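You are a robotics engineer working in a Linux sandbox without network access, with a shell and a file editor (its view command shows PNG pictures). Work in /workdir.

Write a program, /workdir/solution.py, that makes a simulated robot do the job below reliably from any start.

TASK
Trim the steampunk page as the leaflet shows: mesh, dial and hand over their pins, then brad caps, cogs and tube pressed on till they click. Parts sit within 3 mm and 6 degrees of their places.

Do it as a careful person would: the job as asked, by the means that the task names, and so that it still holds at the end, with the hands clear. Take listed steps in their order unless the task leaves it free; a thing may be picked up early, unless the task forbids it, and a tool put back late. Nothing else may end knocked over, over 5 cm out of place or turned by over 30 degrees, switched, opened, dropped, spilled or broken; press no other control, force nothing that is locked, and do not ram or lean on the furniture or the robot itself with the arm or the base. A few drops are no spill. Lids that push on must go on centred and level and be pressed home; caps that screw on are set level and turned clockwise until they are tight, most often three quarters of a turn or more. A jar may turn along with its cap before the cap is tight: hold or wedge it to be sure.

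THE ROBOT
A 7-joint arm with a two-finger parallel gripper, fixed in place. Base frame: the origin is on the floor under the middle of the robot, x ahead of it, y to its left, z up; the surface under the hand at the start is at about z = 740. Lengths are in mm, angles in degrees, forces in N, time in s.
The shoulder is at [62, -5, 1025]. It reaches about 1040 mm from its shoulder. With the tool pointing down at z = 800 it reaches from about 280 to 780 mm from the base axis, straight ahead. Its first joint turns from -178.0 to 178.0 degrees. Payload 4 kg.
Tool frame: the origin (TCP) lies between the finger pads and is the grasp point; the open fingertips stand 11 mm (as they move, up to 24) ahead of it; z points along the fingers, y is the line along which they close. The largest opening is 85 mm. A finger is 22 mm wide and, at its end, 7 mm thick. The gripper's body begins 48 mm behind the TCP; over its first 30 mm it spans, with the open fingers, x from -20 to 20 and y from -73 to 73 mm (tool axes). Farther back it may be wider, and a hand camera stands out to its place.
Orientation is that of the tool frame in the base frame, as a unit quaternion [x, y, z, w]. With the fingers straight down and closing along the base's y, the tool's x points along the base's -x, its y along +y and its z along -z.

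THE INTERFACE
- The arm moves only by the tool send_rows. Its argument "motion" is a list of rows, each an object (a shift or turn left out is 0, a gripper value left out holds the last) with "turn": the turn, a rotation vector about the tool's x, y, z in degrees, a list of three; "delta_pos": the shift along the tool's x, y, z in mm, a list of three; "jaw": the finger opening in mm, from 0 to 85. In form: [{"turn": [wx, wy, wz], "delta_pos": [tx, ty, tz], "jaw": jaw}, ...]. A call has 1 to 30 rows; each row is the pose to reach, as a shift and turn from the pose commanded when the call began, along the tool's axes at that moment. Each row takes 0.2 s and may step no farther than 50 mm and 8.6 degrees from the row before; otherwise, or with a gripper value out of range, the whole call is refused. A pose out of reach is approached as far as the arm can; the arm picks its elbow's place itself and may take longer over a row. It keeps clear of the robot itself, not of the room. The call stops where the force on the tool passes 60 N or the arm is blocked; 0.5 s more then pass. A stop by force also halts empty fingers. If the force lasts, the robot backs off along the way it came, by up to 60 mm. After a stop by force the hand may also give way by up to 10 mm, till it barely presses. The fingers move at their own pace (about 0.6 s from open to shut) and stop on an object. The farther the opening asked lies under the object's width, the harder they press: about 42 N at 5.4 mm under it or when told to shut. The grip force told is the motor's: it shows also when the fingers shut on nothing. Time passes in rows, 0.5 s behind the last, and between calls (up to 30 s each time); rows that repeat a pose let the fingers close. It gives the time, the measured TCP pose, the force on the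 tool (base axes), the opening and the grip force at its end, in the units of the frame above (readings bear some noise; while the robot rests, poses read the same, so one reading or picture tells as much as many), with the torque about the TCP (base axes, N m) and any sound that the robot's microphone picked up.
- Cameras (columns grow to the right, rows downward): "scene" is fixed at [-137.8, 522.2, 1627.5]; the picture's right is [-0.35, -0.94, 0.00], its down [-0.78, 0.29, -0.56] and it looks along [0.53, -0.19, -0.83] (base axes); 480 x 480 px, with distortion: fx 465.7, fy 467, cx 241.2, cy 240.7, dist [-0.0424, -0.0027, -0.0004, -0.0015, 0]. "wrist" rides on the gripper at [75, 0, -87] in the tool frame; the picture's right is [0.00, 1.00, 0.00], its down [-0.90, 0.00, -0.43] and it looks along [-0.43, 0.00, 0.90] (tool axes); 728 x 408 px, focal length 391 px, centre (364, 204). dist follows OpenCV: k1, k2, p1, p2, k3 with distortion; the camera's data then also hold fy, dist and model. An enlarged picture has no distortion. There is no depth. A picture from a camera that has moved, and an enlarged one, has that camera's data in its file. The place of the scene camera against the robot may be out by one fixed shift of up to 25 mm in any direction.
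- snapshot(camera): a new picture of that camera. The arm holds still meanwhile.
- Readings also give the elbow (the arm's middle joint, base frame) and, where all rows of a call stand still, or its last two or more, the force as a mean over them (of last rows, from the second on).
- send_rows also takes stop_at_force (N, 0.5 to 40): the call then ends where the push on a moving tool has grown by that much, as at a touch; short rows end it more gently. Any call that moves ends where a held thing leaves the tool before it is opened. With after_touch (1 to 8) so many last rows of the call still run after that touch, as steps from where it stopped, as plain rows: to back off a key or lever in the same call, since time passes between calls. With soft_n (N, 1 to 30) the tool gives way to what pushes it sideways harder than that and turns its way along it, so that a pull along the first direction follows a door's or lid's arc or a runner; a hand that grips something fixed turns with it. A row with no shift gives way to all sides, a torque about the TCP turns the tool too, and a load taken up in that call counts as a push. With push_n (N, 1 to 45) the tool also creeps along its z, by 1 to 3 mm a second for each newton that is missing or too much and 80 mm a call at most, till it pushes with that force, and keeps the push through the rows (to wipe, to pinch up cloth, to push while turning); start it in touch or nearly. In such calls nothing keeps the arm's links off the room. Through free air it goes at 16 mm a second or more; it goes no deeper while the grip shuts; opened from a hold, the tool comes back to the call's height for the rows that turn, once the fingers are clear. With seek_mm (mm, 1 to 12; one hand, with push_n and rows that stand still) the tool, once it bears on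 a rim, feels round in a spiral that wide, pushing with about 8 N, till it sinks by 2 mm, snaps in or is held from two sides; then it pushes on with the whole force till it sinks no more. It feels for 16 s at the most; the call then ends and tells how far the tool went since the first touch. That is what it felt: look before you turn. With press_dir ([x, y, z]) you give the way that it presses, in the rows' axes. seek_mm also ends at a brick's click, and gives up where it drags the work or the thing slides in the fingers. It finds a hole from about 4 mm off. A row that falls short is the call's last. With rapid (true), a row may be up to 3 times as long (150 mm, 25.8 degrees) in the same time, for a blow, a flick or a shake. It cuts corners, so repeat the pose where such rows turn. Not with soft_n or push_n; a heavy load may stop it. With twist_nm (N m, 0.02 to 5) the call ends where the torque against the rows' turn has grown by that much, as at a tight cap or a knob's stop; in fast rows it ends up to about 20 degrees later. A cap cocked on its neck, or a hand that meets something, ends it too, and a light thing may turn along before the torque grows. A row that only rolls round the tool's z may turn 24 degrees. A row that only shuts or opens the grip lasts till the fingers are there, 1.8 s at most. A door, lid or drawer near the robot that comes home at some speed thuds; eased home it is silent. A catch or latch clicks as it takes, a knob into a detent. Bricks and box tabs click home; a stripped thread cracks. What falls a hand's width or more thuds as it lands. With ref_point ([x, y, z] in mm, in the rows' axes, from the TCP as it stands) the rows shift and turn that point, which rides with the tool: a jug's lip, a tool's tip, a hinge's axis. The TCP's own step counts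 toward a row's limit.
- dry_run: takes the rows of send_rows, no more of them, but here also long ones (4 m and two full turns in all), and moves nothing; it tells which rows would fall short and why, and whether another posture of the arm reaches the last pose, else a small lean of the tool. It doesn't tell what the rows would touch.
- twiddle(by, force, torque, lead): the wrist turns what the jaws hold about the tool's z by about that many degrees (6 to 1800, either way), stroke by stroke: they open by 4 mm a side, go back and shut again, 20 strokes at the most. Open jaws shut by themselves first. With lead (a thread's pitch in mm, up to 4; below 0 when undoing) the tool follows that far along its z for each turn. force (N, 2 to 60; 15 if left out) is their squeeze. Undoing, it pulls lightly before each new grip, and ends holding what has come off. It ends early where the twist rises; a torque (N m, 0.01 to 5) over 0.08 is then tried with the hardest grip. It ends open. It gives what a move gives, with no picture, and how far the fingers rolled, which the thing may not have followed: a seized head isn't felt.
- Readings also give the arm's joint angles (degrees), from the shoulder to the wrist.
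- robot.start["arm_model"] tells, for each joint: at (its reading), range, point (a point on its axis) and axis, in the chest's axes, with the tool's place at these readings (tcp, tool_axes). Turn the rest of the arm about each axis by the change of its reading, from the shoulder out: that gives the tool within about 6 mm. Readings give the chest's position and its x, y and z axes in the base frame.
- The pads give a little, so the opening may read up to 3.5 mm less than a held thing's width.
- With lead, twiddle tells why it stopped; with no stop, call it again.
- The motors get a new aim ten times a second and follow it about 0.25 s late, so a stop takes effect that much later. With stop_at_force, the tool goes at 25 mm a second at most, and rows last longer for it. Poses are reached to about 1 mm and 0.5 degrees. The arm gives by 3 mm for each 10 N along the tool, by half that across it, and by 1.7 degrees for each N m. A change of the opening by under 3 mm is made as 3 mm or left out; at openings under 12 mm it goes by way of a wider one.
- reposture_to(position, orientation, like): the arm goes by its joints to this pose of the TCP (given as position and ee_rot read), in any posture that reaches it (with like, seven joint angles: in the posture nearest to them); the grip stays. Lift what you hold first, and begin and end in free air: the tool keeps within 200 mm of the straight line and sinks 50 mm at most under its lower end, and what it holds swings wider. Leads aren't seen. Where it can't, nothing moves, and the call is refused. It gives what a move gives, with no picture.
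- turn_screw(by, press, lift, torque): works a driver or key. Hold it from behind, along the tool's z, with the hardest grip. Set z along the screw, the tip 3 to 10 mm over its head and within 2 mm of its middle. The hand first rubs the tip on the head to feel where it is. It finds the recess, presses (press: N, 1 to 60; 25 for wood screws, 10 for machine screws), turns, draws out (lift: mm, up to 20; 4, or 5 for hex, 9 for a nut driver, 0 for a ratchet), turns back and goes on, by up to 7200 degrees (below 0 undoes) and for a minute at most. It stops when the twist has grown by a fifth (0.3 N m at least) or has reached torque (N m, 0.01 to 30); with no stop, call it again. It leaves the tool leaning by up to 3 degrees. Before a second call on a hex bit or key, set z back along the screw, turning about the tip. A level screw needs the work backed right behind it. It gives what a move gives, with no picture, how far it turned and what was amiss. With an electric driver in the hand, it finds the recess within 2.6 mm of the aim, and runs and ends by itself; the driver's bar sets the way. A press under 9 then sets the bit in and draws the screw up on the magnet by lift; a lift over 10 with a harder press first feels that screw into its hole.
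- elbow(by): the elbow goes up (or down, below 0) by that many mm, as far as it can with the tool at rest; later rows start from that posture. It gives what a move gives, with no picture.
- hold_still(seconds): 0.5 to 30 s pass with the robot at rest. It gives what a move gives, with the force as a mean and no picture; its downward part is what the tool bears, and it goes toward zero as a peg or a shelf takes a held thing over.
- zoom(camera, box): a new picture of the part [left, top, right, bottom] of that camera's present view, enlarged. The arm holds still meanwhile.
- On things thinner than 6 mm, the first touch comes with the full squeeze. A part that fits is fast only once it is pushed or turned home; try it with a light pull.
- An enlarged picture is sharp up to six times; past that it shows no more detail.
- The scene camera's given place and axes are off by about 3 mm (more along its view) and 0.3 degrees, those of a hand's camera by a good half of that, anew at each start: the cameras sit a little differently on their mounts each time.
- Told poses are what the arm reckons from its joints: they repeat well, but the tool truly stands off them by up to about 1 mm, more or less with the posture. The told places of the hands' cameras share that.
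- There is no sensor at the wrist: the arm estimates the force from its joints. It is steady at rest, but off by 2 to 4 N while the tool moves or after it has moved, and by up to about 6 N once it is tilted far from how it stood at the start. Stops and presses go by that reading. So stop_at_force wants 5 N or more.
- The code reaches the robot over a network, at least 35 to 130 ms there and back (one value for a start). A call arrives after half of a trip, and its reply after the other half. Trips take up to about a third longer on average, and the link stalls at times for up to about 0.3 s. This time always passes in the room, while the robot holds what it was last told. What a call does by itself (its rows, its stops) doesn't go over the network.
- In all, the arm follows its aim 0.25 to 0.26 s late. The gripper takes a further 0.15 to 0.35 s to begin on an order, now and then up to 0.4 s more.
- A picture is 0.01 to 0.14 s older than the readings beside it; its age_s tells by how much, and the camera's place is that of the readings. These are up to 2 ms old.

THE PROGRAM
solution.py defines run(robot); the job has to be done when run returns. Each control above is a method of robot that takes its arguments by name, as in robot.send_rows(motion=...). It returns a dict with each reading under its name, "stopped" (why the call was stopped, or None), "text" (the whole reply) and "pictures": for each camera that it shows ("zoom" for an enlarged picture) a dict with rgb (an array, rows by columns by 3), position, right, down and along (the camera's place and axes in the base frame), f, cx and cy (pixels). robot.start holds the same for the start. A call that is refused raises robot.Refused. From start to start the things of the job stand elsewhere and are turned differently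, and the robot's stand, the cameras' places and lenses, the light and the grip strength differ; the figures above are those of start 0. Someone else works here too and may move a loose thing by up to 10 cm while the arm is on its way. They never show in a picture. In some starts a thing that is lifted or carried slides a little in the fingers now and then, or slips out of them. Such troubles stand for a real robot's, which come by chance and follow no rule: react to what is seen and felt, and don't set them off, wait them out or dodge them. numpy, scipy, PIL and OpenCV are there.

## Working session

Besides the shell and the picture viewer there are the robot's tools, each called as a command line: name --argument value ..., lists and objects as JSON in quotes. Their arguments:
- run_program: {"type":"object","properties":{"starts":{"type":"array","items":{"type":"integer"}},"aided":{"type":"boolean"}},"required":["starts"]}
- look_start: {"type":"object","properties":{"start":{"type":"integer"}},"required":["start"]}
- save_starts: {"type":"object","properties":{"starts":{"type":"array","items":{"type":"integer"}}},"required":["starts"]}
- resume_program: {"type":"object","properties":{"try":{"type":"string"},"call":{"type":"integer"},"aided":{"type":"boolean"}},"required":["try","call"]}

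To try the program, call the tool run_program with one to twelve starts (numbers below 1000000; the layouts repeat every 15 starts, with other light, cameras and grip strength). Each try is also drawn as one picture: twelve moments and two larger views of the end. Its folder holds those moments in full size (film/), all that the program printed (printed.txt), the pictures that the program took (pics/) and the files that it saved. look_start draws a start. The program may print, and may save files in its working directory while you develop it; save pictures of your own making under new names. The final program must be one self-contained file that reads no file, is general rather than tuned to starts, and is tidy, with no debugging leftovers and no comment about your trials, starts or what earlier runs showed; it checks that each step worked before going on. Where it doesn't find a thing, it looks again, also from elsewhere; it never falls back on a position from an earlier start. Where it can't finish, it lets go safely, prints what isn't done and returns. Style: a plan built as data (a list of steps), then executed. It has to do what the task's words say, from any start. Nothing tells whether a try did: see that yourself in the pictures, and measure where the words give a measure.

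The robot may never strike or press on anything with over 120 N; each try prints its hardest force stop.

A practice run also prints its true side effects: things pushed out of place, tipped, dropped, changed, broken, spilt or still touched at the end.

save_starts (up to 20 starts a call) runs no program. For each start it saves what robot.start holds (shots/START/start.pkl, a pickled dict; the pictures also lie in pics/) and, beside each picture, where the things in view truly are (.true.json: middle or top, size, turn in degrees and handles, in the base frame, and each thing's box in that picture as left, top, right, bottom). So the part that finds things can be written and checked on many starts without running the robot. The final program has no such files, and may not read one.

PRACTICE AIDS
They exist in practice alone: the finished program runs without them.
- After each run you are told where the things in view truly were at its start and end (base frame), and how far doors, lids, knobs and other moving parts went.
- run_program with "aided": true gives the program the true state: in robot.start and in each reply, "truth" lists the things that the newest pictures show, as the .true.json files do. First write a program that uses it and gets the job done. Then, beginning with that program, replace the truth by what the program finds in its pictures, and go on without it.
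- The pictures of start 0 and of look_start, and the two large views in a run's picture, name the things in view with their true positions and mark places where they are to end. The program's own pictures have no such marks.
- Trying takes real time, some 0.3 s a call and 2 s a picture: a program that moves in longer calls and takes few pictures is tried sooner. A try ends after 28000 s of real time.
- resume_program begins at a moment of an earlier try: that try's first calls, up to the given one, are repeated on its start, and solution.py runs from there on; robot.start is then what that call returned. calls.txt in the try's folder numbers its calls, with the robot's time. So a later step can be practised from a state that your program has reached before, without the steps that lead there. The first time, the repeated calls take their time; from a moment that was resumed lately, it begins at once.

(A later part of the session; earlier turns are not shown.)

```bash
cd /workdir && ls && wc -l src/* && cat build.py && cat src/h_fit.py
```

```text
build.py
dev
pics
runs
shots
solution.py
src
src_bak_013
src_bak_015
start0
  128 src/a_geo.py
  291 src/b_vis.py
  159 src/c_models.py
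   75 src/d_kin.py
  117 src/e_arm.py
  230 src/f_g_ground.py
  102 src/f_h_grip.py
  221 src/g_job.py
  350 src/h_fit.py
 1673 total
import glob,sys,re
src=''.join(open(f).read() for f in sorted(glob.glob('/workdir/src/*.py')))
if sys.argv[1:]==['final']:
    src=''.join(l for l in src.splitlines(True) if '#DEV' not in l).rstrip()+'\n'
else:
    src+=open('/workdir/dev/hooks.py').read()
    for f in sys.argv[1:]: src+='\n\n'+open(f'/workdir/dev/{f}.py').read()
open('/workdir/solution.py','w').write(src)
compile(src,'solution.py','exec')
# ---------------------------------------------------------------- fitting the parts

@dataclass(eq=False)
class Place:
    part: str
    at: tuple  # on the page
    yaw: float
    entry: float  # how far over its place the part clears its pins or clips
    click: bool = True
    play: float = 4  # by how many degrees it may be askew when it has been put on


HAND = Place('hand', (40, 62, 8), 30, 16, click=False, play=40)
PLAN = [('attach', Place('mesh', (-50, 35, 0), 0, 10.2, click=False)),
        ('attach', Place('dial', (40, 62, 0), 0, 24, click=False)),
        ('attach', HAND),
        ('point', HAND),
        ('attach', Place('cap', (40, 62, 16), 0, 8)),
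        ('attach', Place('cap', (-50, 71, 2.4), 0, 7.8)),
        ('attach', Place('cap', (-50, -1, 2.4), 0, 7.8)),
        ('attach', Place('large cog', (50, -70, 2), 0, 8.2)),
        ('attach', Place('middle cog', (16.4, -36.4, 2), 0, 8.2)),
        ('attach', Place('small cog', (44.7, -16.6, 2), 0, 8.2)),
        ('attach', Place('tube', (-46, -88, 11.2), 0, 7)),
        ('point', HAND)]  # it turns freely on its pin, so the pressing may have stirred it
SHOVE = 22  # how far a part is pushed at a time


class Fitter(Bench):
    """Takes parts up, puts them on the page and presses them home."""

    def __init__(self, robot):
        super().__init__(robot)
        self.fitted = {}  # the part that has been put on at each place

    def seat(self, place, page=None):
        return (self.page if page is None else page) @ pose(turn('z', place.yaw) @ self.kinds[place.part].rest, place.at)

    def take(self, thing, grip):
        """Picks the thing up; it is looked at once more from just above."""
        arm, kind = self.arm, thing.kind
        self.travel(self.above(thing.T @ grip.hold @ shift(z=-12)), 85)
        view = arm.snap(thing.middle, kind.field)
        T = fit(kind.shape, [view], thing.T, 1.6, spread=(0.6, 0.6, 0.2, 0.3, 0.3, 1))
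        print('   pre %.2f' % agreement(kind.shape, [view], T), offset(thing.T, T).round(1))  #DEV
        if agreement(kind.shape, [view], T) < 0.3:
            raise Trouble('it has moved')
        thing.T = kind.nearest(T, thing.T)
        at = thing.T @ grip.hold
        thing.tried.append(at)
        arm.jaws(grip.opening)
        if arm.creep([at @ shift(z=-12), at @ shift(z=-5), at]):
            if arm.misses(at, 2.5):
                raise Trouble('the fingers met something')
            arm.line(shift(z=0.3) @ arm.aim)
        arm.jaws(grip.width - kind.squeeze)
        print('   gripped', offset(at, arm.T).round(1), arm.width, arm.reply['grasp_force'], arm.reply['contact_force'])  #DEV
        if not arm.gripping() or abs(arm.width - grip.width + 0.5) > 3:
            raise Trouble('the fingers missed it')
        inside = inv(arm.T) @ thing.T
        inside[1, 3] = inv(grip.hold)[1, 3]
        self.carry(thing, inside)
        arm.line(shift(z=8) @ arm.aim, 3)
        self.rise()
        self.mind_load()
        thing.tried.clear()

    def carry(self, thing, inside):
        """Notes that the thing is in the fingers at that pose of the tool frame."""
        self.held, self.inside, self.load = thing, inside, apply(inside, thing.kind.points)

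    def gauge(self):
        """Sees how the held thing sits in the fingers."""
        arm, kind = self.arm, self.held.kind
        before = arm.T @ self.inside
        score, T = locate_held(kind, arm.snap(apply(before, kind.shape.middle), 0.9 * kind.field), before)
        print('   gauge %.2f' % score, ((inv(arm.T) @ T)[:3, 3] - self.inside[:3, 3]).round(1), offset(before, T)[3:].round(1))  #DEV
        if score < 0.3:
            raise Trouble('it sits badly in the fingers')
        self.carry(self.held, inv(arm.T) @ T)

    def sight_page(self):
        """The page's pose as the hand camera sees it from here."""
        view = self.arm.snap()
        for thing in self.things:
            view.hide(apply(self.arm.T @ self.inside if thing is self.held else thing.T, thing.kind.points))
        page = fit(self.artwork, [view], self.page, 2.5, spread=(1.5, 1.5, 0.3, 0.02, 0.02, 0.2))
        print('   page %.2f' % agreement(self.artwork, [view], page), offset(self.page, page).round(1))  #DEV
        return page

    def let_go(self):
        """Opens the fingers a little and draws them away."""
        arm = self.arm
        arm.jaws(arm.width + 7)
        if self.held:
            self.held.T = arm.T @ self.inside
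        self.held, self.load = None, np.zeros((0, 3))
        arm.line(arm.aim @ shift(z=-12), 5)
        self.rise()

    def put_on(self, place, grip):
        """Lowers the held part over its pins or into its clips and lets it go."""
        arm, kind = self.arm, self.held.kind
        hover = shift(z=place.entry + 12) @ grip.seat @ inv(self.inside)
        self.travel(self.above(hover))
        for attempt in range(4):
            arm.creep([hover, hover])
            self.mind_load()
            self.gauge()
            home = kind.nearest(self.seat(place, self.sight_page()), arm.T @ self.inside) @ inv(self.inside)
            hover = shift(z=place.entry + 8) @ home
            short = np.clip(0.5 - self.ground().clearance(home, hand_points(arm.width), -1), -0.3, 4.5)
            arm.line(hover, 5)
            self.mind_load()
            arm.creep([shift(z=place.entry + 2) @ home, shift(z=short) @ home])
            self.mind_load()
            left = arm.T[2, 3] - home[2, 3]
            print('   down', (arm.T[:3, 3] - home[:3, 3]).round(1), arm.reply['contact_force'])  #DEV
            if left < max(3.5, place.entry - 5, short + 1.5):
                return self.let_go()
            arm.line(hover, 5)
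        raise Trouble('it did not go onto its place')

    def spare_seats(self, thing):
        """Ways to set the thing down on a bare spot of the board, each with its cost."""
        kind, ground = thing.kind, self.ground(thing)
        disc = np.vstack([np.c_[circle(r), np.zeros(72)] for r in np.arange(2, kind.shape.radius + 28, 4)])
        spots = [self.page @ shift(x, y, BOARD) for x in range(-280, 281, 10) for y in range(-110, 111, 10) if abs(x) > 130]
        spots = np.array([T for T in spots if 420 < norm(T[:2, 3]) < 680])
        rough = np.abs(ground.clearance(spots, disc)) + np.abs(ground.clearance(spots @ shift(x=0.1), disc, 2))
        spot = spots[np.argmin(200 * rough + norm(spots[:, :3, 3] - thing.middle, axis=1)), :3, 3]
        ways = [(kind.rest, 0)] + [(turn('z', -side) @ turn('x', tilt) @ turn('z', side) @ kind.rest, cost)
                                   for tilt, cost in kind.topples for side in range(0, 360, 20)
                                   if tilt < max(50, slant(thing.T[:3, 2]) - 35)]
        if norm(spot - thing.middle) > 25:
            ways.append((thing.T[:3, :3], 3.5))
        seats = []
        for (R, cost), yaw in itertools.product(ways, range(0, 360, 90)):
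            R = turn('z', yaw + bearing(spot)) @ R
            seats.append((pose(R, spot - (R @ kind.shape.middle) * (1, 1, 0) - (0, 0, (kind.points @ R[2]).min())), cost, 2.0))
        return seats

    def put_aside(self, seat):
        """Sets the held part down on the board."""
        arm = self.arm
        self.travel(self.above(seat @ inv(self.inside)))
        with contextlib.suppress(Trouble):
            self.gauge()
        rest = shift(z=self.page[2, 3] + BOARD - apply(arm.aim, self.load)[:, 2].min()) @ arm.aim
        arm.creep([shift(z=8) @ rest, rest])
        self.mind_load()
        self.let_go()

    def make_safe(self):
        """After a mishap: leaves the fingers empty and in free air."""
        with contextlib.suppress(Trouble):
            if self.held:
                self.held.T = self.arm.T @ self.inside
                seats = self.spare_seats(self.held)
                self.put_aside(max((s[0] for s in seats), key=lambda T: np.trace(T[:3, :3].T @ self.held.T[:3, :3])))
        if self.arm.gripping() or self.held:
            self.let_go()
        self.rise()

    def shoves(self, thing):
        """Yields ways to push the thing along with the shut fingertips: cost, first and last tool pose."""
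        kind, points, full, ground = thing.kind, hand_points(0), self.ground(), self.ground(thing)
        body, outward = apply(thing.T, kind.points), bearing(thing.middle)
        for angle in range(0, 360, 15):
            way, across = np.r_[polar(1, angle), 0], np.r_[polar(1, angle + 90), 0]
            moved = shift(*SHOVE * way) @ thing.T
            if ground.clearance(moved, kind.points, -1) < -2:
                continue
            crowding = sum(np.clip(-ground.clearance(moved, kind.points, margin), 0, 10) for margin in (4, 8, 12, 16))
            for side, lean, yaw in itertools.product((0, -0.3, 0.3), range(0, 41, 5), (0, 180)):
                R = turn('z', outward) @ turn('y', -lean) @ down(yaw)
                at = pose(R, thing.middle + side * np.ptp(body @ across) * across - fingertip(0) * R[:, 2])
                at = shift(z=body[:, 2].min() + 1.5 - apply(at, points)[:, 2].min()) @ at
                path = np.array([shift(*s * way) @ at for s in range(-70, 30, 2)])
                free = np.flatnonzero(full.clearance(path[:36], points, 2) > 0.5)
                path = path[free.max(initial=0):][:SHOVE // 2 + 3]
                if len(free) and ground.clearance(path, points).min() > 0.5 and self.kin.within(path).all():
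                    yield crowding / 10 + abs(norm(moved[:2, 3]) - 550) / 15 + lean / 30 + abs(side), path[0], path[-1]

    def shove(self, thing):
        """Pushes a part that cannot be gripped a little way towards more room."""
        arm = self.arm
        for cost, start, end in sorted(self.shoves(thing), key=lambda option: option[0]):
            if all(self.kin.posture(T) is not None for T in (self.above(start), start, end)):
                print('   shove', cost.round(2), slant(-start[:3, 2]).round(), apply(inv(self.page), [apply(T, (0, 0, 24)) for T in (start, end)]).round().tolist())  #DEV
                way = unit(end[:3, 3] - start[:3, 3])
                self.travel(self.above(start), 0)
                if not arm.creep([shift(z=8) @ start, start]):
                    arm.creep([end])
                    thing.T = shift(*way * max(0, SHOVE - norm(end[:3, 3] - arm.T[:3, 3]))) @ thing.T
                print('   shoved', offset(end, arm.T).round(1), arm.reply['contact_force'])  #DEV
                arm.line(shift(*-3 * way) @ arm.aim)
                return self.rise()
        raise Trouble('there is no way to take it')

    def fetch(self, place):
        """Gets a part for the place into the fingers. One that lies awkwardly is first moved to
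        somewhere better."""
        kind = self.kinds[place.part]
        seats = [(self.seat(place) @ S, 0, 3.5) for S in kind.same]
        for _ in range(4):
            thing = self.find(kind)
            ground = self.ground(thing)
            grip = choose_grip(thing, seats, ground, self.kin, 5)
            spare = None if grip else choose_grip(thing, self.spare_seats(thing), ground, self.kin, 9)
            if spare:
                self.take(thing, spare)
                self.put_aside(spare.seat)
            elif grip := grip or choose_grip(thing, seats, ground, self.kin, 9):
                self.take(thing, grip)
                return grip
            else:
                self.shove(thing)
        raise Trouble('there is no way to take it')

    def upright_tool(self, tip, yaw):
        """The easier of the two upright tool poses with the fingertips there, closing across yaw."""
        poses = [pose(down(yaw + half), np.add(tip, (0, 0, fingertip(0)))) for half in (0, 180)]
        costs = [np.inf if q is None else self.kin.strain(q) for q in map(self.kin.posture, poses)]
        return poses[np.argmin([cost + norm(offset(self.arm.T, T)[3:]) / 180 for cost, T in zip(costs, poses)])]

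    def press(self, place):
        """Presses on the part with the shut fingertips, harder and harder, until it clicks."""
        arm, seat, tip = self.arm, self.seat(place), (0, 0, fingertip(0))
        top = apply(seat, self.kinds[place.part].points)[:, 2].max()
        at = self.upright_tool((*seat[:2, 3], top), bearing(self.page[:3, 0]))
        self.travel(self.above(at), 0)
        arm.creep([shift(z=8) @ at, shift(z=-3) @ at])
        print('   touch', (arm.T[:3, 3] - at[:3, 3]).round(1), arm.reply['contact_force'])  #DEV
        touched, across = apply(arm.T, tip), np.zeros(3)
        for force in (10, 17, 24, 31, 38, 45, 45, 51):
            if arm.clicks > 0:
                break
            arm.push(force, across)
            across = (0.6 * (touched - apply(arm.T, tip)) + 0.1 * np.array(arm.reply['contact_force'])) * (1, 1, 0)
            print('   push', force, (apply(arm.T, tip) - touched).round(1), arm.reply['contact_force'])  #DEV
        arm.push(2)
        print('   eased', (apply(arm.T, tip) - touched).round(1), arm.reply['contact_force'])  #DEV
        arm.line(shift(z=10) @ arm.aim, 4)
        self.rise()

    def check(self, place, mm, degrees):
        """By how many degrees the part is askew; infinity if it is not on its place within mm.
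        If it seems out by more than these limits, it is looked at from more sides."""
        thing, seat, views = self.fitted[place], self.seat(place), []
        kind = thing.kind
        over = [t for t in self.things if t.placed and t is not thing and t.T[2, 3] > seat[2, 3] + 1 and norm(t.middle - thing.middle) < 40]
        for more in self.close_ups(apply(seat, kind.shape.middle), max(100, kind.field)):
            views += more
            page = fit(self.artwork, views, self.page, 1.6, spread=(1, 1, 0.3, 0.02, 0.02, 0.1))
            for other, view in itertools.product(over, more):
                view.hide(apply(other.T, other.kind.points))
            seat = self.seat(place, page)
            score, thing.T = locate_seated(kind, views, seat)
            off, turned = thing.T[:3, 3] - seat[:3, 3], offset(seat, thing.T)[3:]
            print('   check %.2f' % score, off.round(1), turned.round(1), offset(self.page, page)[:3].round(1), np.round(sorted(merit(kind.shape, views, thing.T @ S) for S in kind.twins)[-2:], 2))  #DEV
            there = score > 0.4 and max(norm(off[:2]), abs(off[2]) - 0.7) < mm and norm(turned[:2]) < 9
            askew = turned[2] if there else np.inf
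            if abs(askew) < degrees:
                break
        return askew

    def attach(self, place):
        """Does what is still to be done to fit a part at the place, and checks it."""
        if place not in self.fitted:
            grip = self.fetch(place)
            thing, self.arm.clicks = self.held, 0
            self.put_on(place, grip)
            self.fitted[place], thing.placed, thing.clicked = thing, True, self.arm.clicks > 0
        thing = self.fitted[place]
        if not thing.clicked and abs(self.check(place, 2.2, place.play)) > place.play:
            thing.placed = False
            del self.fitted[place]
            raise Trouble('it does not sit right')
        if place.click and not thing.clicked:
            self.arm.clicks = 0
            self.press(place)
            thing.clicked = self.arm.clicks > 0
            if not thing.clicked:
                raise Trouble('it did not click home')
        self.duds = []
        if not any(self.on_page(t) for t in self.things if not t.placed):
            self.glances[1:] = [self.glance()]

    def point(self, place):
        """Turns the watch hand to its angle: the fingers close round its arrowhead, just short of
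        gripping it, so this also works under its cap."""
        arm, seat, lead = self.arm, self.seat(place), 0
        for attempt, play in enumerate((2.5, 2.5, 3, 3.5, 4, 4.5)):
            askew = self.check(place, 3, play)
            if abs(askew) < play:
                return
            if askew == np.inf:
                break
            lead -= 0.7 * askew * (attempt > 0 and abs(askew) < 8)
            yaw = bearing(seat[:3, 0]) + askew - np.clip(askew, -25, 25) + lead
            at = self.upright_tool((*(self.fitted[place].T[:2, 3] + polar(20, yaw)), seat[2, 3] + 0.2), yaw)
            self.travel(self.above(at), 34)
            arm.creep([shift(z=8) @ at, at])
            print('   pointing', lead, offset(at, arm.T).round(1), arm.reply['contact_force'])  #DEV
            if not arm.misses(at, 2):
                arm.jaws(7.8)
                print('   shut', arm.width, arm.reply['grasp_force'], offset(at, arm.T).round(1), arm.reply['contact_force'])  #DEV
                arm.jaws(18)
            arm.line(shift(z=10) @ arm.aim, 4)
            self.rise()
        raise Trouble('it does not point right')

    def insist(self, action, place):
        """Does a step of the plan, and after a mishap starts it again from how things then lie."""
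        for tries_left in reversed(range(7)):
            try:
                return getattr(self, action)(place)
            except Trouble as trouble:
                print('TROUBLE', trouble)  #DEV
                self.make_safe()
                if not tries_left:
                    raise Trouble(f'{place.part}: {trouble}') from trouble

    def wind_up(self):
        """Checks all that was fitted and takes the hand away. Returns the places that are done."""
        done = []
        with contextlib.suppress(Trouble, self.robot.Refused):
            if self.page is not None:
                self.make_safe()
                for place, thing in self.fitted.items():
                    if thing.clicked == place.click and abs(self.check(place, 3, 6)) < 6:
                        done.append(place)
                self.glance()
        return done


def run(robot):
    fitter = Fitter(robot)
    try:
        fitter.find_page()
        for action, place in PLAN:
            print('==', action, place.part, fitter.arm.reply['t'], round(time.process_time()))  #DEV
            fitter.insist(action, place)
    except (Trouble, robot.Refused) as trouble:
        print('Stopped:', trouble)
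    print('== final', fitter.arm.reply['t'], round(time.process_time()))  #DEV
    done = fitter.wind_up()
    left = [place.part for action, place in PLAN if action == 'attach' and place not in done]
    print('Not done: ' + ', '.join(left) if left else 'The page is trimmed.')
```

```bash
cd /workdir && cat src/e_arm.py src/g_job.py
```

```text
def fingertip(width):
    """How far the fingertips stand ahead of the TCP at this opening."""
    return math.sqrt(57.5 ** 2 - (width / 2 - 5.5) ** 2) - 33.4


def finger_boxes(width, wider=0.0):
    """Pad, backing and link of both fingers as (low, high) corners in the tool frame."""
    y, z = width / 2, fingertip(width)
    right = [((-11, y, z - 38), (11, y + 7.5 + wider, z)), ((-9, y, z - 45), (9, y + 14 + wider, z - 9)),
             ((-18, y + 2, z - 62), (18, y + 34, z - 36))]
    return right + [((a[0], -b[1], a[2]), (b[0], -a[1], b[2])) for a, b in right]


BODY = np.vstack([skin(low, high, 20) for low, high in (
    ((-20, -73, -110), (20, 73, -48)), ((55, -16, -125), (105, 16, -80)), ((-62, -18, -130), (-30, 18, -85)),
    ((-48, -48, -300), (48, 48, -95)), ((40, -48, -175), (100, 48, -145)))])


def hand_points(width, opening=None):
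    """Points on the hand, for fingers that move between the two openings."""
    boxes = finger_boxes(width, 0 if opening is None else (opening - width) / 2)
    points = np.vstack([skin(low, high, (3.7, 6, 18)[k % 3]) for k, (low, high) in enumerate(boxes)])
    keep = (points[:, 2] > fingertip(width) - 16) | (np.abs(points[:, 0]) > 17)
    return np.vstack([points[keep], BODY])


YIELD = 0.4  # mm that the arm gives for each newton
SPLAY = 0.00055  # it gives outwards too: by this share for each mm of reach


class Arm:
    """The robot's controls in terms of poses in the base frame."""

    def __init__(self, robot):
        self.robot, self.kin = robot, Kinematics(robot.start)
        self.clicks = 0  # snaps heard, less pops
        self.note(robot.start)
        self.lens = View(robot.start['pictures']['wrist'])
        self.camera = inv(self.T) @ self.lens.told
        self.mount, self.wood = np.eye(4), self.lens.wood

    def note(self, reply, aim=None, settle=0.0):
        """Takes in a reply. Rows count from the commanded pose, so that is kept as aim."""
        self.reply = reply
        self.T = pose(Rot.from_quat(reply['ee_rot']).as_matrix(), reply['position'])
        self.q = np.radians(reply['joint angles'])
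        self.width = reply['gripper_width']
        if aim is None or reply['stopped'] or self.misses(aim, 2.5):
            self.aim = self.T
        else:
            self.aim = aim @ nudge(settle * offset(aim, self.T))
        heard = str(reply.get('heard', ''))
        self.clicks += heard.count('snap') + heard.count('click') - heard.count('pop')
        if reply['stopped'] or heard: print('      !', (reply['stopped'] or '')[:60], heard, reply['contact_force'])  #DEV
        return reply['stopped']

    def follow(self, path, jaw=None, **options):
        """Goes through the poses. Returns why it stopped, or None."""
        for first in range(0, len(path), 30):
            steps = [offset(self.aim, T) for T in path[first:first + 30]]
            rows = [dict(delta_pos=x[:3].tolist(), turn=x[3:].tolist()) for x in steps]
            if jaw is not None:
                rows = [dict(row, jaw=float(jaw)) for row in rows]
            last = path[first + len(rows) - 1]
            stopped = self.note(self.robot.send_rows(motion=rows, **options), last, 0.25 * (norm(steps[-1]) > 10))
            if stopped or self.misses(last, 15):
                return stopped
        return None

    def line(self, goal, step=40, jaw=None, **options):
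        return self.follow(between(self.aim, goal, step) + [goal], jaw, **options)

    def creep(self, goals, force=7):
        """Goes to the goals in turn, slowly over the last stretch, and stops at a touch."""
        path = [T for A, B in zip([self.aim] + goals, goals) for T in between(A, B, 1 if B is goals[-1] else 4)]
        return self.follow(path, stop_at_force=force)

    def jaws(self, width):
        self.follow([self.aim] * 3, min(85, width))

    def push(self, force, side=(0, 0, 0)):
        """Bears straight down with that force; side is a shift across it."""
        way = -unit(np.r_[SPLAY * self.T[:2, 3], 1])
        self.follow([shift(*side) @ self.aim] * 6, push_n=min(force, 45), press_dir=(way @ self.aim[:3, :3]).tolist())
        if force > 45:
            self.follow([shift(*way * (force - 45) * YIELD) @ self.aim] * 4)

    def gripping(self):
        return self.reply['grasp_force'] > 4 and self.width > 3

    def misses(self, goal, mm):
        x = offset(self.T, goal)
        return max(norm(x[:3]), norm(x[3:])) > mm

    def reposture(self, goal, q):
        try:
            self.note(self.robot.reposture_to(position=goal[:3, 3].tolist(), like=np.degrees(q).tolist(),
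                                              orientation=Rot.from_matrix(goal[:3, :3]).as_quat().tolist()), goal)
        except self.robot.Refused as refusal:
            raise Trouble('the arm cannot get there') from refusal

    def snap(self, point=None, field=None):
        """A hand camera picture; with field, enlarged to that many mm of height round the point."""
        if field is None:
            pic = self.robot.snapshot(camera='wrist')['pictures']['wrist']
        else:
            self.lens.T = self.T @ self.camera @ self.mount
            half = self.lens.size / 2 * np.clip(field * self.lens.scale(point) / self.lens.size[1], 1 / 6, 1)
            middle = np.clip(self.lens.project(point), half, self.lens.size - half)
            pic = self.robot.zoom(camera='wrist', box=np.r_[middle - half, middle + half].tolist())['pictures']['zoom']
        view = View(pic, self.mount, self.wood)
        view.tool, view.gap = self.T, self.width
        for low, high in finger_boxes(self.width):
            view.hide(apply(self.T, skin(np.subtract(low, 1), np.add(high, 1), 100)))
        return view


# ---------------------------------------------------------------- looking about

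class Bench:
    """What is known of the table, and the ways to move over it and look at it."""

    def __init__(self, robot):
        self.robot, self.arm = robot, Arm(robot)
        self.kin, self.kinds, self.artwork = self.arm.kin, make_kinds(), page_shape()
        self.page, self.leaflet = None, [(-330, 165), (330, 165)]
        self.things, self.held, self.load = [], None, np.zeros((0, 3))
        self.glances, self.duds = [], []

    def ground(self, without=None):
        return Ground(self.page, self.leaflet, [t for t in self.things if t is not without and t is not self.held])

    def above(self, T):
        """The pose straight over T at which the fingers and their load pass over everything."""
        points = np.vstack([hand_points(min(self.arm.width, 20), self.arm.width), self.load])
        return shift(z=max(0, self.page[2, 3] + CRUISE - apply(T, points)[:, 2].min())) @ T

    def rise(self):
        raised = self.above(self.arm.aim)
        if self.arm.misses(raised, 4):
            self.arm.line(raised, 15)

    def travel(self, goal, jaw=None):
        """Takes the hand through free air to the goal."""
        arm, q = self.arm, self.kin.posture(goal)
        if q is None:
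            raise Trouble('out of reach')
        self.rise()
        self.mind_load()
        ground, points = self.ground(), np.vstack([hand_points(max(arm.width, jaw or 0)), self.load])
        start, end = arm.aim[:3, 3], goal[:3, 3]
        turns = Rot.from_matrix([self.kin.forward(arm.q + s * (q - arm.q))[0][:3, :3] for s in np.linspace(0, 1, 13)])
        sweep = np.degrees((turns[:-1].inv() * turns[1:]).magnitude()).max() * 12
        for detour in (0, 20, 40, 80, 140):
            bulge = detour * unit(apply(self.page, (0, -60, 200)) - (start + end) / 2)
            n = math.ceil(max(1, sweep / 6.5, (norm(end - start) + 3.2 * detour) / 42))
            path = np.array([pose(self.kin.forward(arm.q + s * (q - arm.q))[0][:3, :3], start + s * (end - start) + bulge * math.sin(math.pi * s))
                             for s in np.arange(1, n) / n] + [goal] * 2)
            if ground.clearance(path, points, 5).min() > min(10, ground.clearance(np.array([arm.T, goal]), points, 5).min() - 1):
                break
        stopped = arm.follow(list(path), jaw)
        if detour or stopped or arm.misses(goal, 2): print('      travel', n, detour, offset(goal, arm.T).round(1), np.degrees(arm.q - q).round(), stopped)  #DEV
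        self.mind_load()
        if not stopped and arm.misses(goal, 3):
            arm.line(shift(z=70) @ arm.aim)
            arm.reposture(shift(z=70) @ goal, q)
            arm.line(goal, 20)
            print('      reposture', offset(goal, arm.T).round(1), np.degrees(arm.q - q).round())  #DEV
        elif abs(arm.q[2]) > math.radians(35):
            print('      elbow', np.degrees(arm.q).round(), arm.reply['elbow'], end=' ')  #DEV
            arm.note(self.robot.elbow(by=150), goal)
            print(offset(goal, arm.T).round(1), np.degrees(arm.q).round(), arm.reply['elbow'])  #DEV
        self.mind_load()
        if arm.misses(goal, 3):
            raise Trouble('the hand did not get there')

    def mind_load(self):
        if self.held and not self.arm.gripping():
            self.things.remove(self.held)
            self.held, self.load = None, np.zeros((0, 3))
            raise Trouble('it slipped out of the fingers')

    def stances(self, point, distance, sides=(0,), yaws=None, tilt=0):
        """Tool poses of one orientation from which the hand camera sees the point, one for each
        of the angles off to its side."""
        ground, points = self.ground(), hand_points(85)
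        outward, now, best = bearing(point), bearing(-self.arm.T[:3, 0]), None
        for lean in (0, 15, -15, 30):
            for yaw in outward + np.arange(60, 301, 30) if yaws is None else yaws:
                R = turn('z', outward) @ turn('y', -lean) @ down(yaw - outward, tilt)
                rays = [R @ self.arm.camera[:3, :3] @ unit(np.array([math.tan(math.radians(s)), -0.2, 1])) for s in sides]
                poses = [pose(R, point - distance * ray - R @ self.arm.camera[:3, 3]) for ray in rays]
                postures = [self.kin.posture(T) for T in poses]
                if ground.clearance(np.array(poses), points, 8).min() > 8 and all(q is not None for q in postures):
                    cost = max(map(self.kin.strain, postures)) + abs(lean) / 15 + abs((yaw - now + 180) % 360 - 180) / 120
                    if best is None or cost < best[0]:
                        best = cost, poses
            if best is not None and best[0] < 1 + abs(lean) / 15:
                break
        if best is None:
            raise Trouble('no place to look from')
        return sorted(best[1], key=lambda T: norm(T[:3, 3] - self.arm.T[:3, 3]))

    def look(self, point, distance, field=None, **how):
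        views = []
        for T in self.stances(point, distance, **how):
            self.travel(T, 85)
            views.append(self.arm.snap(point, field))
        return views

    def find_page(self):
        """Looks from high up where the scene camera suggests, then all round."""
        guesses = [T[:2, 3] for T in spot_page(View(self.robot.snapshot(camera='scene')['pictures']['scene']))]
        for at in guesses[:1] + [polar(r, a) for r in (540, 440) for a in (45, 20, 70, -5, -30, -55, 95, -80)]:
            goal = pose(down(bearing(at)), (*(unit(at) * np.clip(norm(at) - 130, 330, 560)), TABLE_TOP + 340))
            q = self.kin.posture(goal)
            if q is not None:
                with contextlib.suppress(Trouble):
                    self.arm.reposture(goal, q)
                    score, T = locate_page(self.artwork, self.arm.snap())
                    if score > 0.35:
                        self.page = T
                        return self.calibrate()
        raise Trouble('the page was not found')

    def calibrate(self):
        """Finds the page's exact pose and how the hand camera sits on its mount."""
        views, back = [], bearing(self.page[:3, 3]) + 180
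        for yaw, tilt, distance in ((-110, -25, 200), (-70, 25, 190), (0, -5, 220), (70, 25, 190), (110, -25, 200)):
            views += self.look(self.page[:3, 3], distance, yaws=[back + yaw, back + 0.7 * yaw], tilt=tilt)
        found = []
        for v in views:
            score, T = search(self.artwork, [v], self.page[:3, 3], [self.page[:3, :3] @ turn('z', a) for a in (-1, 0, 1)], 20, 1.0)[0]
            T = fit(self.artwork, [v], T, 4, spread=(8, 8, 5, .5, .5, 2))
            if agreement(self.artwork, [v], T) > 0.55:
                points, target, normal, weight = v.match(self.artwork, T, 2)
                found.append((v, *(a[weight > 0.3] for a in (points, target, normal))))

        def misses(x):
            out = [x[:6] / (2, 2, 3, .2, .2, .2), Rot.from_matrix((self.page @ nudge(x[6:12]))[:3, :3]).as_euler('xyz', degrees=True)[:2] / 0.05, x[12:] / 0.15]
            for (v, points, target, normal), stray in zip(found, x[12:].reshape(-1, 3)):
                uv = v.project(apply(self.page @ nudge(x[6:12]), points) + stray, v.told @ nudge(x[:6]))
                out.append(((uv - target) * normal).sum(1))
            return np.concatenate(out)

        x = least_squares(misses, np.zeros(12 + 3 * len(found)), loss='soft_l1').x
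        if len(found) < 4 or np.abs(x[12:]).max() > 2:
            raise Trouble('the views of the page do not agree')
        self.arm.mount, self.page = nudge(x[:6]), self.page @ nudge(x[6:12])
        print('calibrated', x[:6].round(2), self.page[:3, 3].round(2), Rot.from_matrix(self.page[:3, :3]).as_euler('xyz', degrees=True).round(2), np.abs(x[12:]).max().round(2), [len(f[1]) for f in found])  #DEV

    def glance(self):
        """The page from straight above, always seen from the same place."""
        return Survey(self.look(self.page[:3, 3], 350, 215, yaws=[bearing(self.page[:3, 0])], tilt=-20), self.page)

    def survey(self, wide=False):
        """Looks over the board, the table round it and the page, and lists the loose parts anew."""
        yaw, views = bearing(self.page[:3, 0]), []
        stations = [(x, 0) for x in range(-340, 341, 170)]
        if wide:
            stations = [(-340, 150), (-500, 150), (-500, -30)] + stations + [(500, -30), (500, 150), (340, 150)]
        for at in stations[::-1 if apply(inv(self.page), self.arm.T[:3, 3])[0] > 0 else 1]:
            with contextlib.suppress(Trouble):
                views += self.look(apply(self.page, (*at, 0)), 390, 255, yaws=[yaw, yaw + 180], tilt=-10)
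        if not self.glances:
            bare = apply(self.page, [(x, y, BOARD) for x in np.r_[-300:-110:10, 120:310:10] for y in range(-140, 141, 10)])
            self.arm.wood[:] = np.median(np.vstack([v.sample(uv)[v.shows(uv)] for v in views for uv in [v.project(bare)]]), 0)
        table, page = Survey(views, self.page), self.glance()
        self.glances = self.glances or [page]
        page.compare(self.glances[0 if wide else -1])
        self.leaflet = table.leaflet()
        table.blank(box(191, 255))
        self.things = [t for t in self.things if t.placed]
        for thing in self.things if wide else []:
            page.explain(thing)
        ground, hunches = self.ground(), []
        for kind in self.kinds.values():
            found = table.seek(kind, ground) + page.seek(kind, ground, 0.4) if self.lacks(kind) else []
            found = [(score - 0.3 * sum(d.kind is kind and norm(d.middle - thing.middle) < 11 for d in self.duds), thing)
                     for score, thing in found]
            for score, thing in sorted(found, key=lambda f: -f[0]):
                if score < 0.3:
                    hunches.append((score, thing))
                elif self.admit(thing, [t for t in self.things if t.kind is kind]):
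                    table.explain(thing)
                    page.explain(thing)
                    print('  seen', kind.name, '%.2f' % score, apply(inv(self.page), thing.middle).round())  #DEV
        for score, thing in sorted(hunches, key=lambda f: -f[0]):
            if self.admit(thing, [t for t in self.things if not t.placed or t.kind is thing.kind]): print('  hunch', thing.kind.name, '%.2f' % score, apply(inv(self.page), thing.middle).round())  #DEV
            self.admit(thing, [t for t in self.things if not t.placed or t.kind is thing.kind])

    def lacks(self, kind):
        return sum(t.kind is kind for t in self.things) < kind.count

    def admit(self, thing, rivals):
        """Lists the thing if one of its kind is lacking and none of the rivals lies there."""
        free = all(norm(thing.middle - t.middle) > 0.5 * max(22, t.kind.shape.radius, thing.kind.shape.radius) for t in rivals)
        if free and self.lacks(thing.kind):
            self.things.append(thing)
        return thing in self.things

    def close_ups(self, point, field):
        """Yields two close views of the point from different sides, then two more from another quarter."""
        yield self.look(point, 180, field, sides=(-24, 24))
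        now = bearing(-self.arm.T[:3, 0])
        with contextlib.suppress(Trouble):
            yield self.look(point, 180, field, sides=(-24, 24), yaws=now + np.arange(60, 301, 30))

    def inspect(self, thing):
        """Looks closely at a loose part; says whether it is there."""
        kind, centre, best = thing.kind, thing.middle, 0
        for views in self.close_ups(centre, kind.field):
            score, T = locate(kind, views, centre, self.ground(thing))
            print('  close', kind.name, '%.2f' % score, apply(inv(self.page), apply(T, kind.shape.middle)).round(1), 'tilt %.0f' % slant(T[:3, 2]))  #DEV
            if score > max(best, 0.35):
                best, thing.T = score, T
            if not 0.1 < score < 0.55:
                break
        if not best:
            self.things.remove(thing)
            self.duds.append(thing)
        return best > 0

    def find(self, kind):
        """A loose part of this kind, seen from close by; one that lies on the page comes first."""
        for wide in (False, False, False, True, True, True):
            if wide or any(map(self.lacks, self.kinds.values())):
                self.survey(wide)
            loose = [t for t in self.things if t.kind is kind and not t.placed]
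            for thing in sorted(loose, key=lambda t: not self.on_page(t))[:1]:
                if self.inspect(thing):
                    return thing
        raise Trouble('it was not found')

    def on_page(self, thing):
        return (np.abs(apply(inv(self.page), thing.middle)[:2]) < (108, 140)).all()
```

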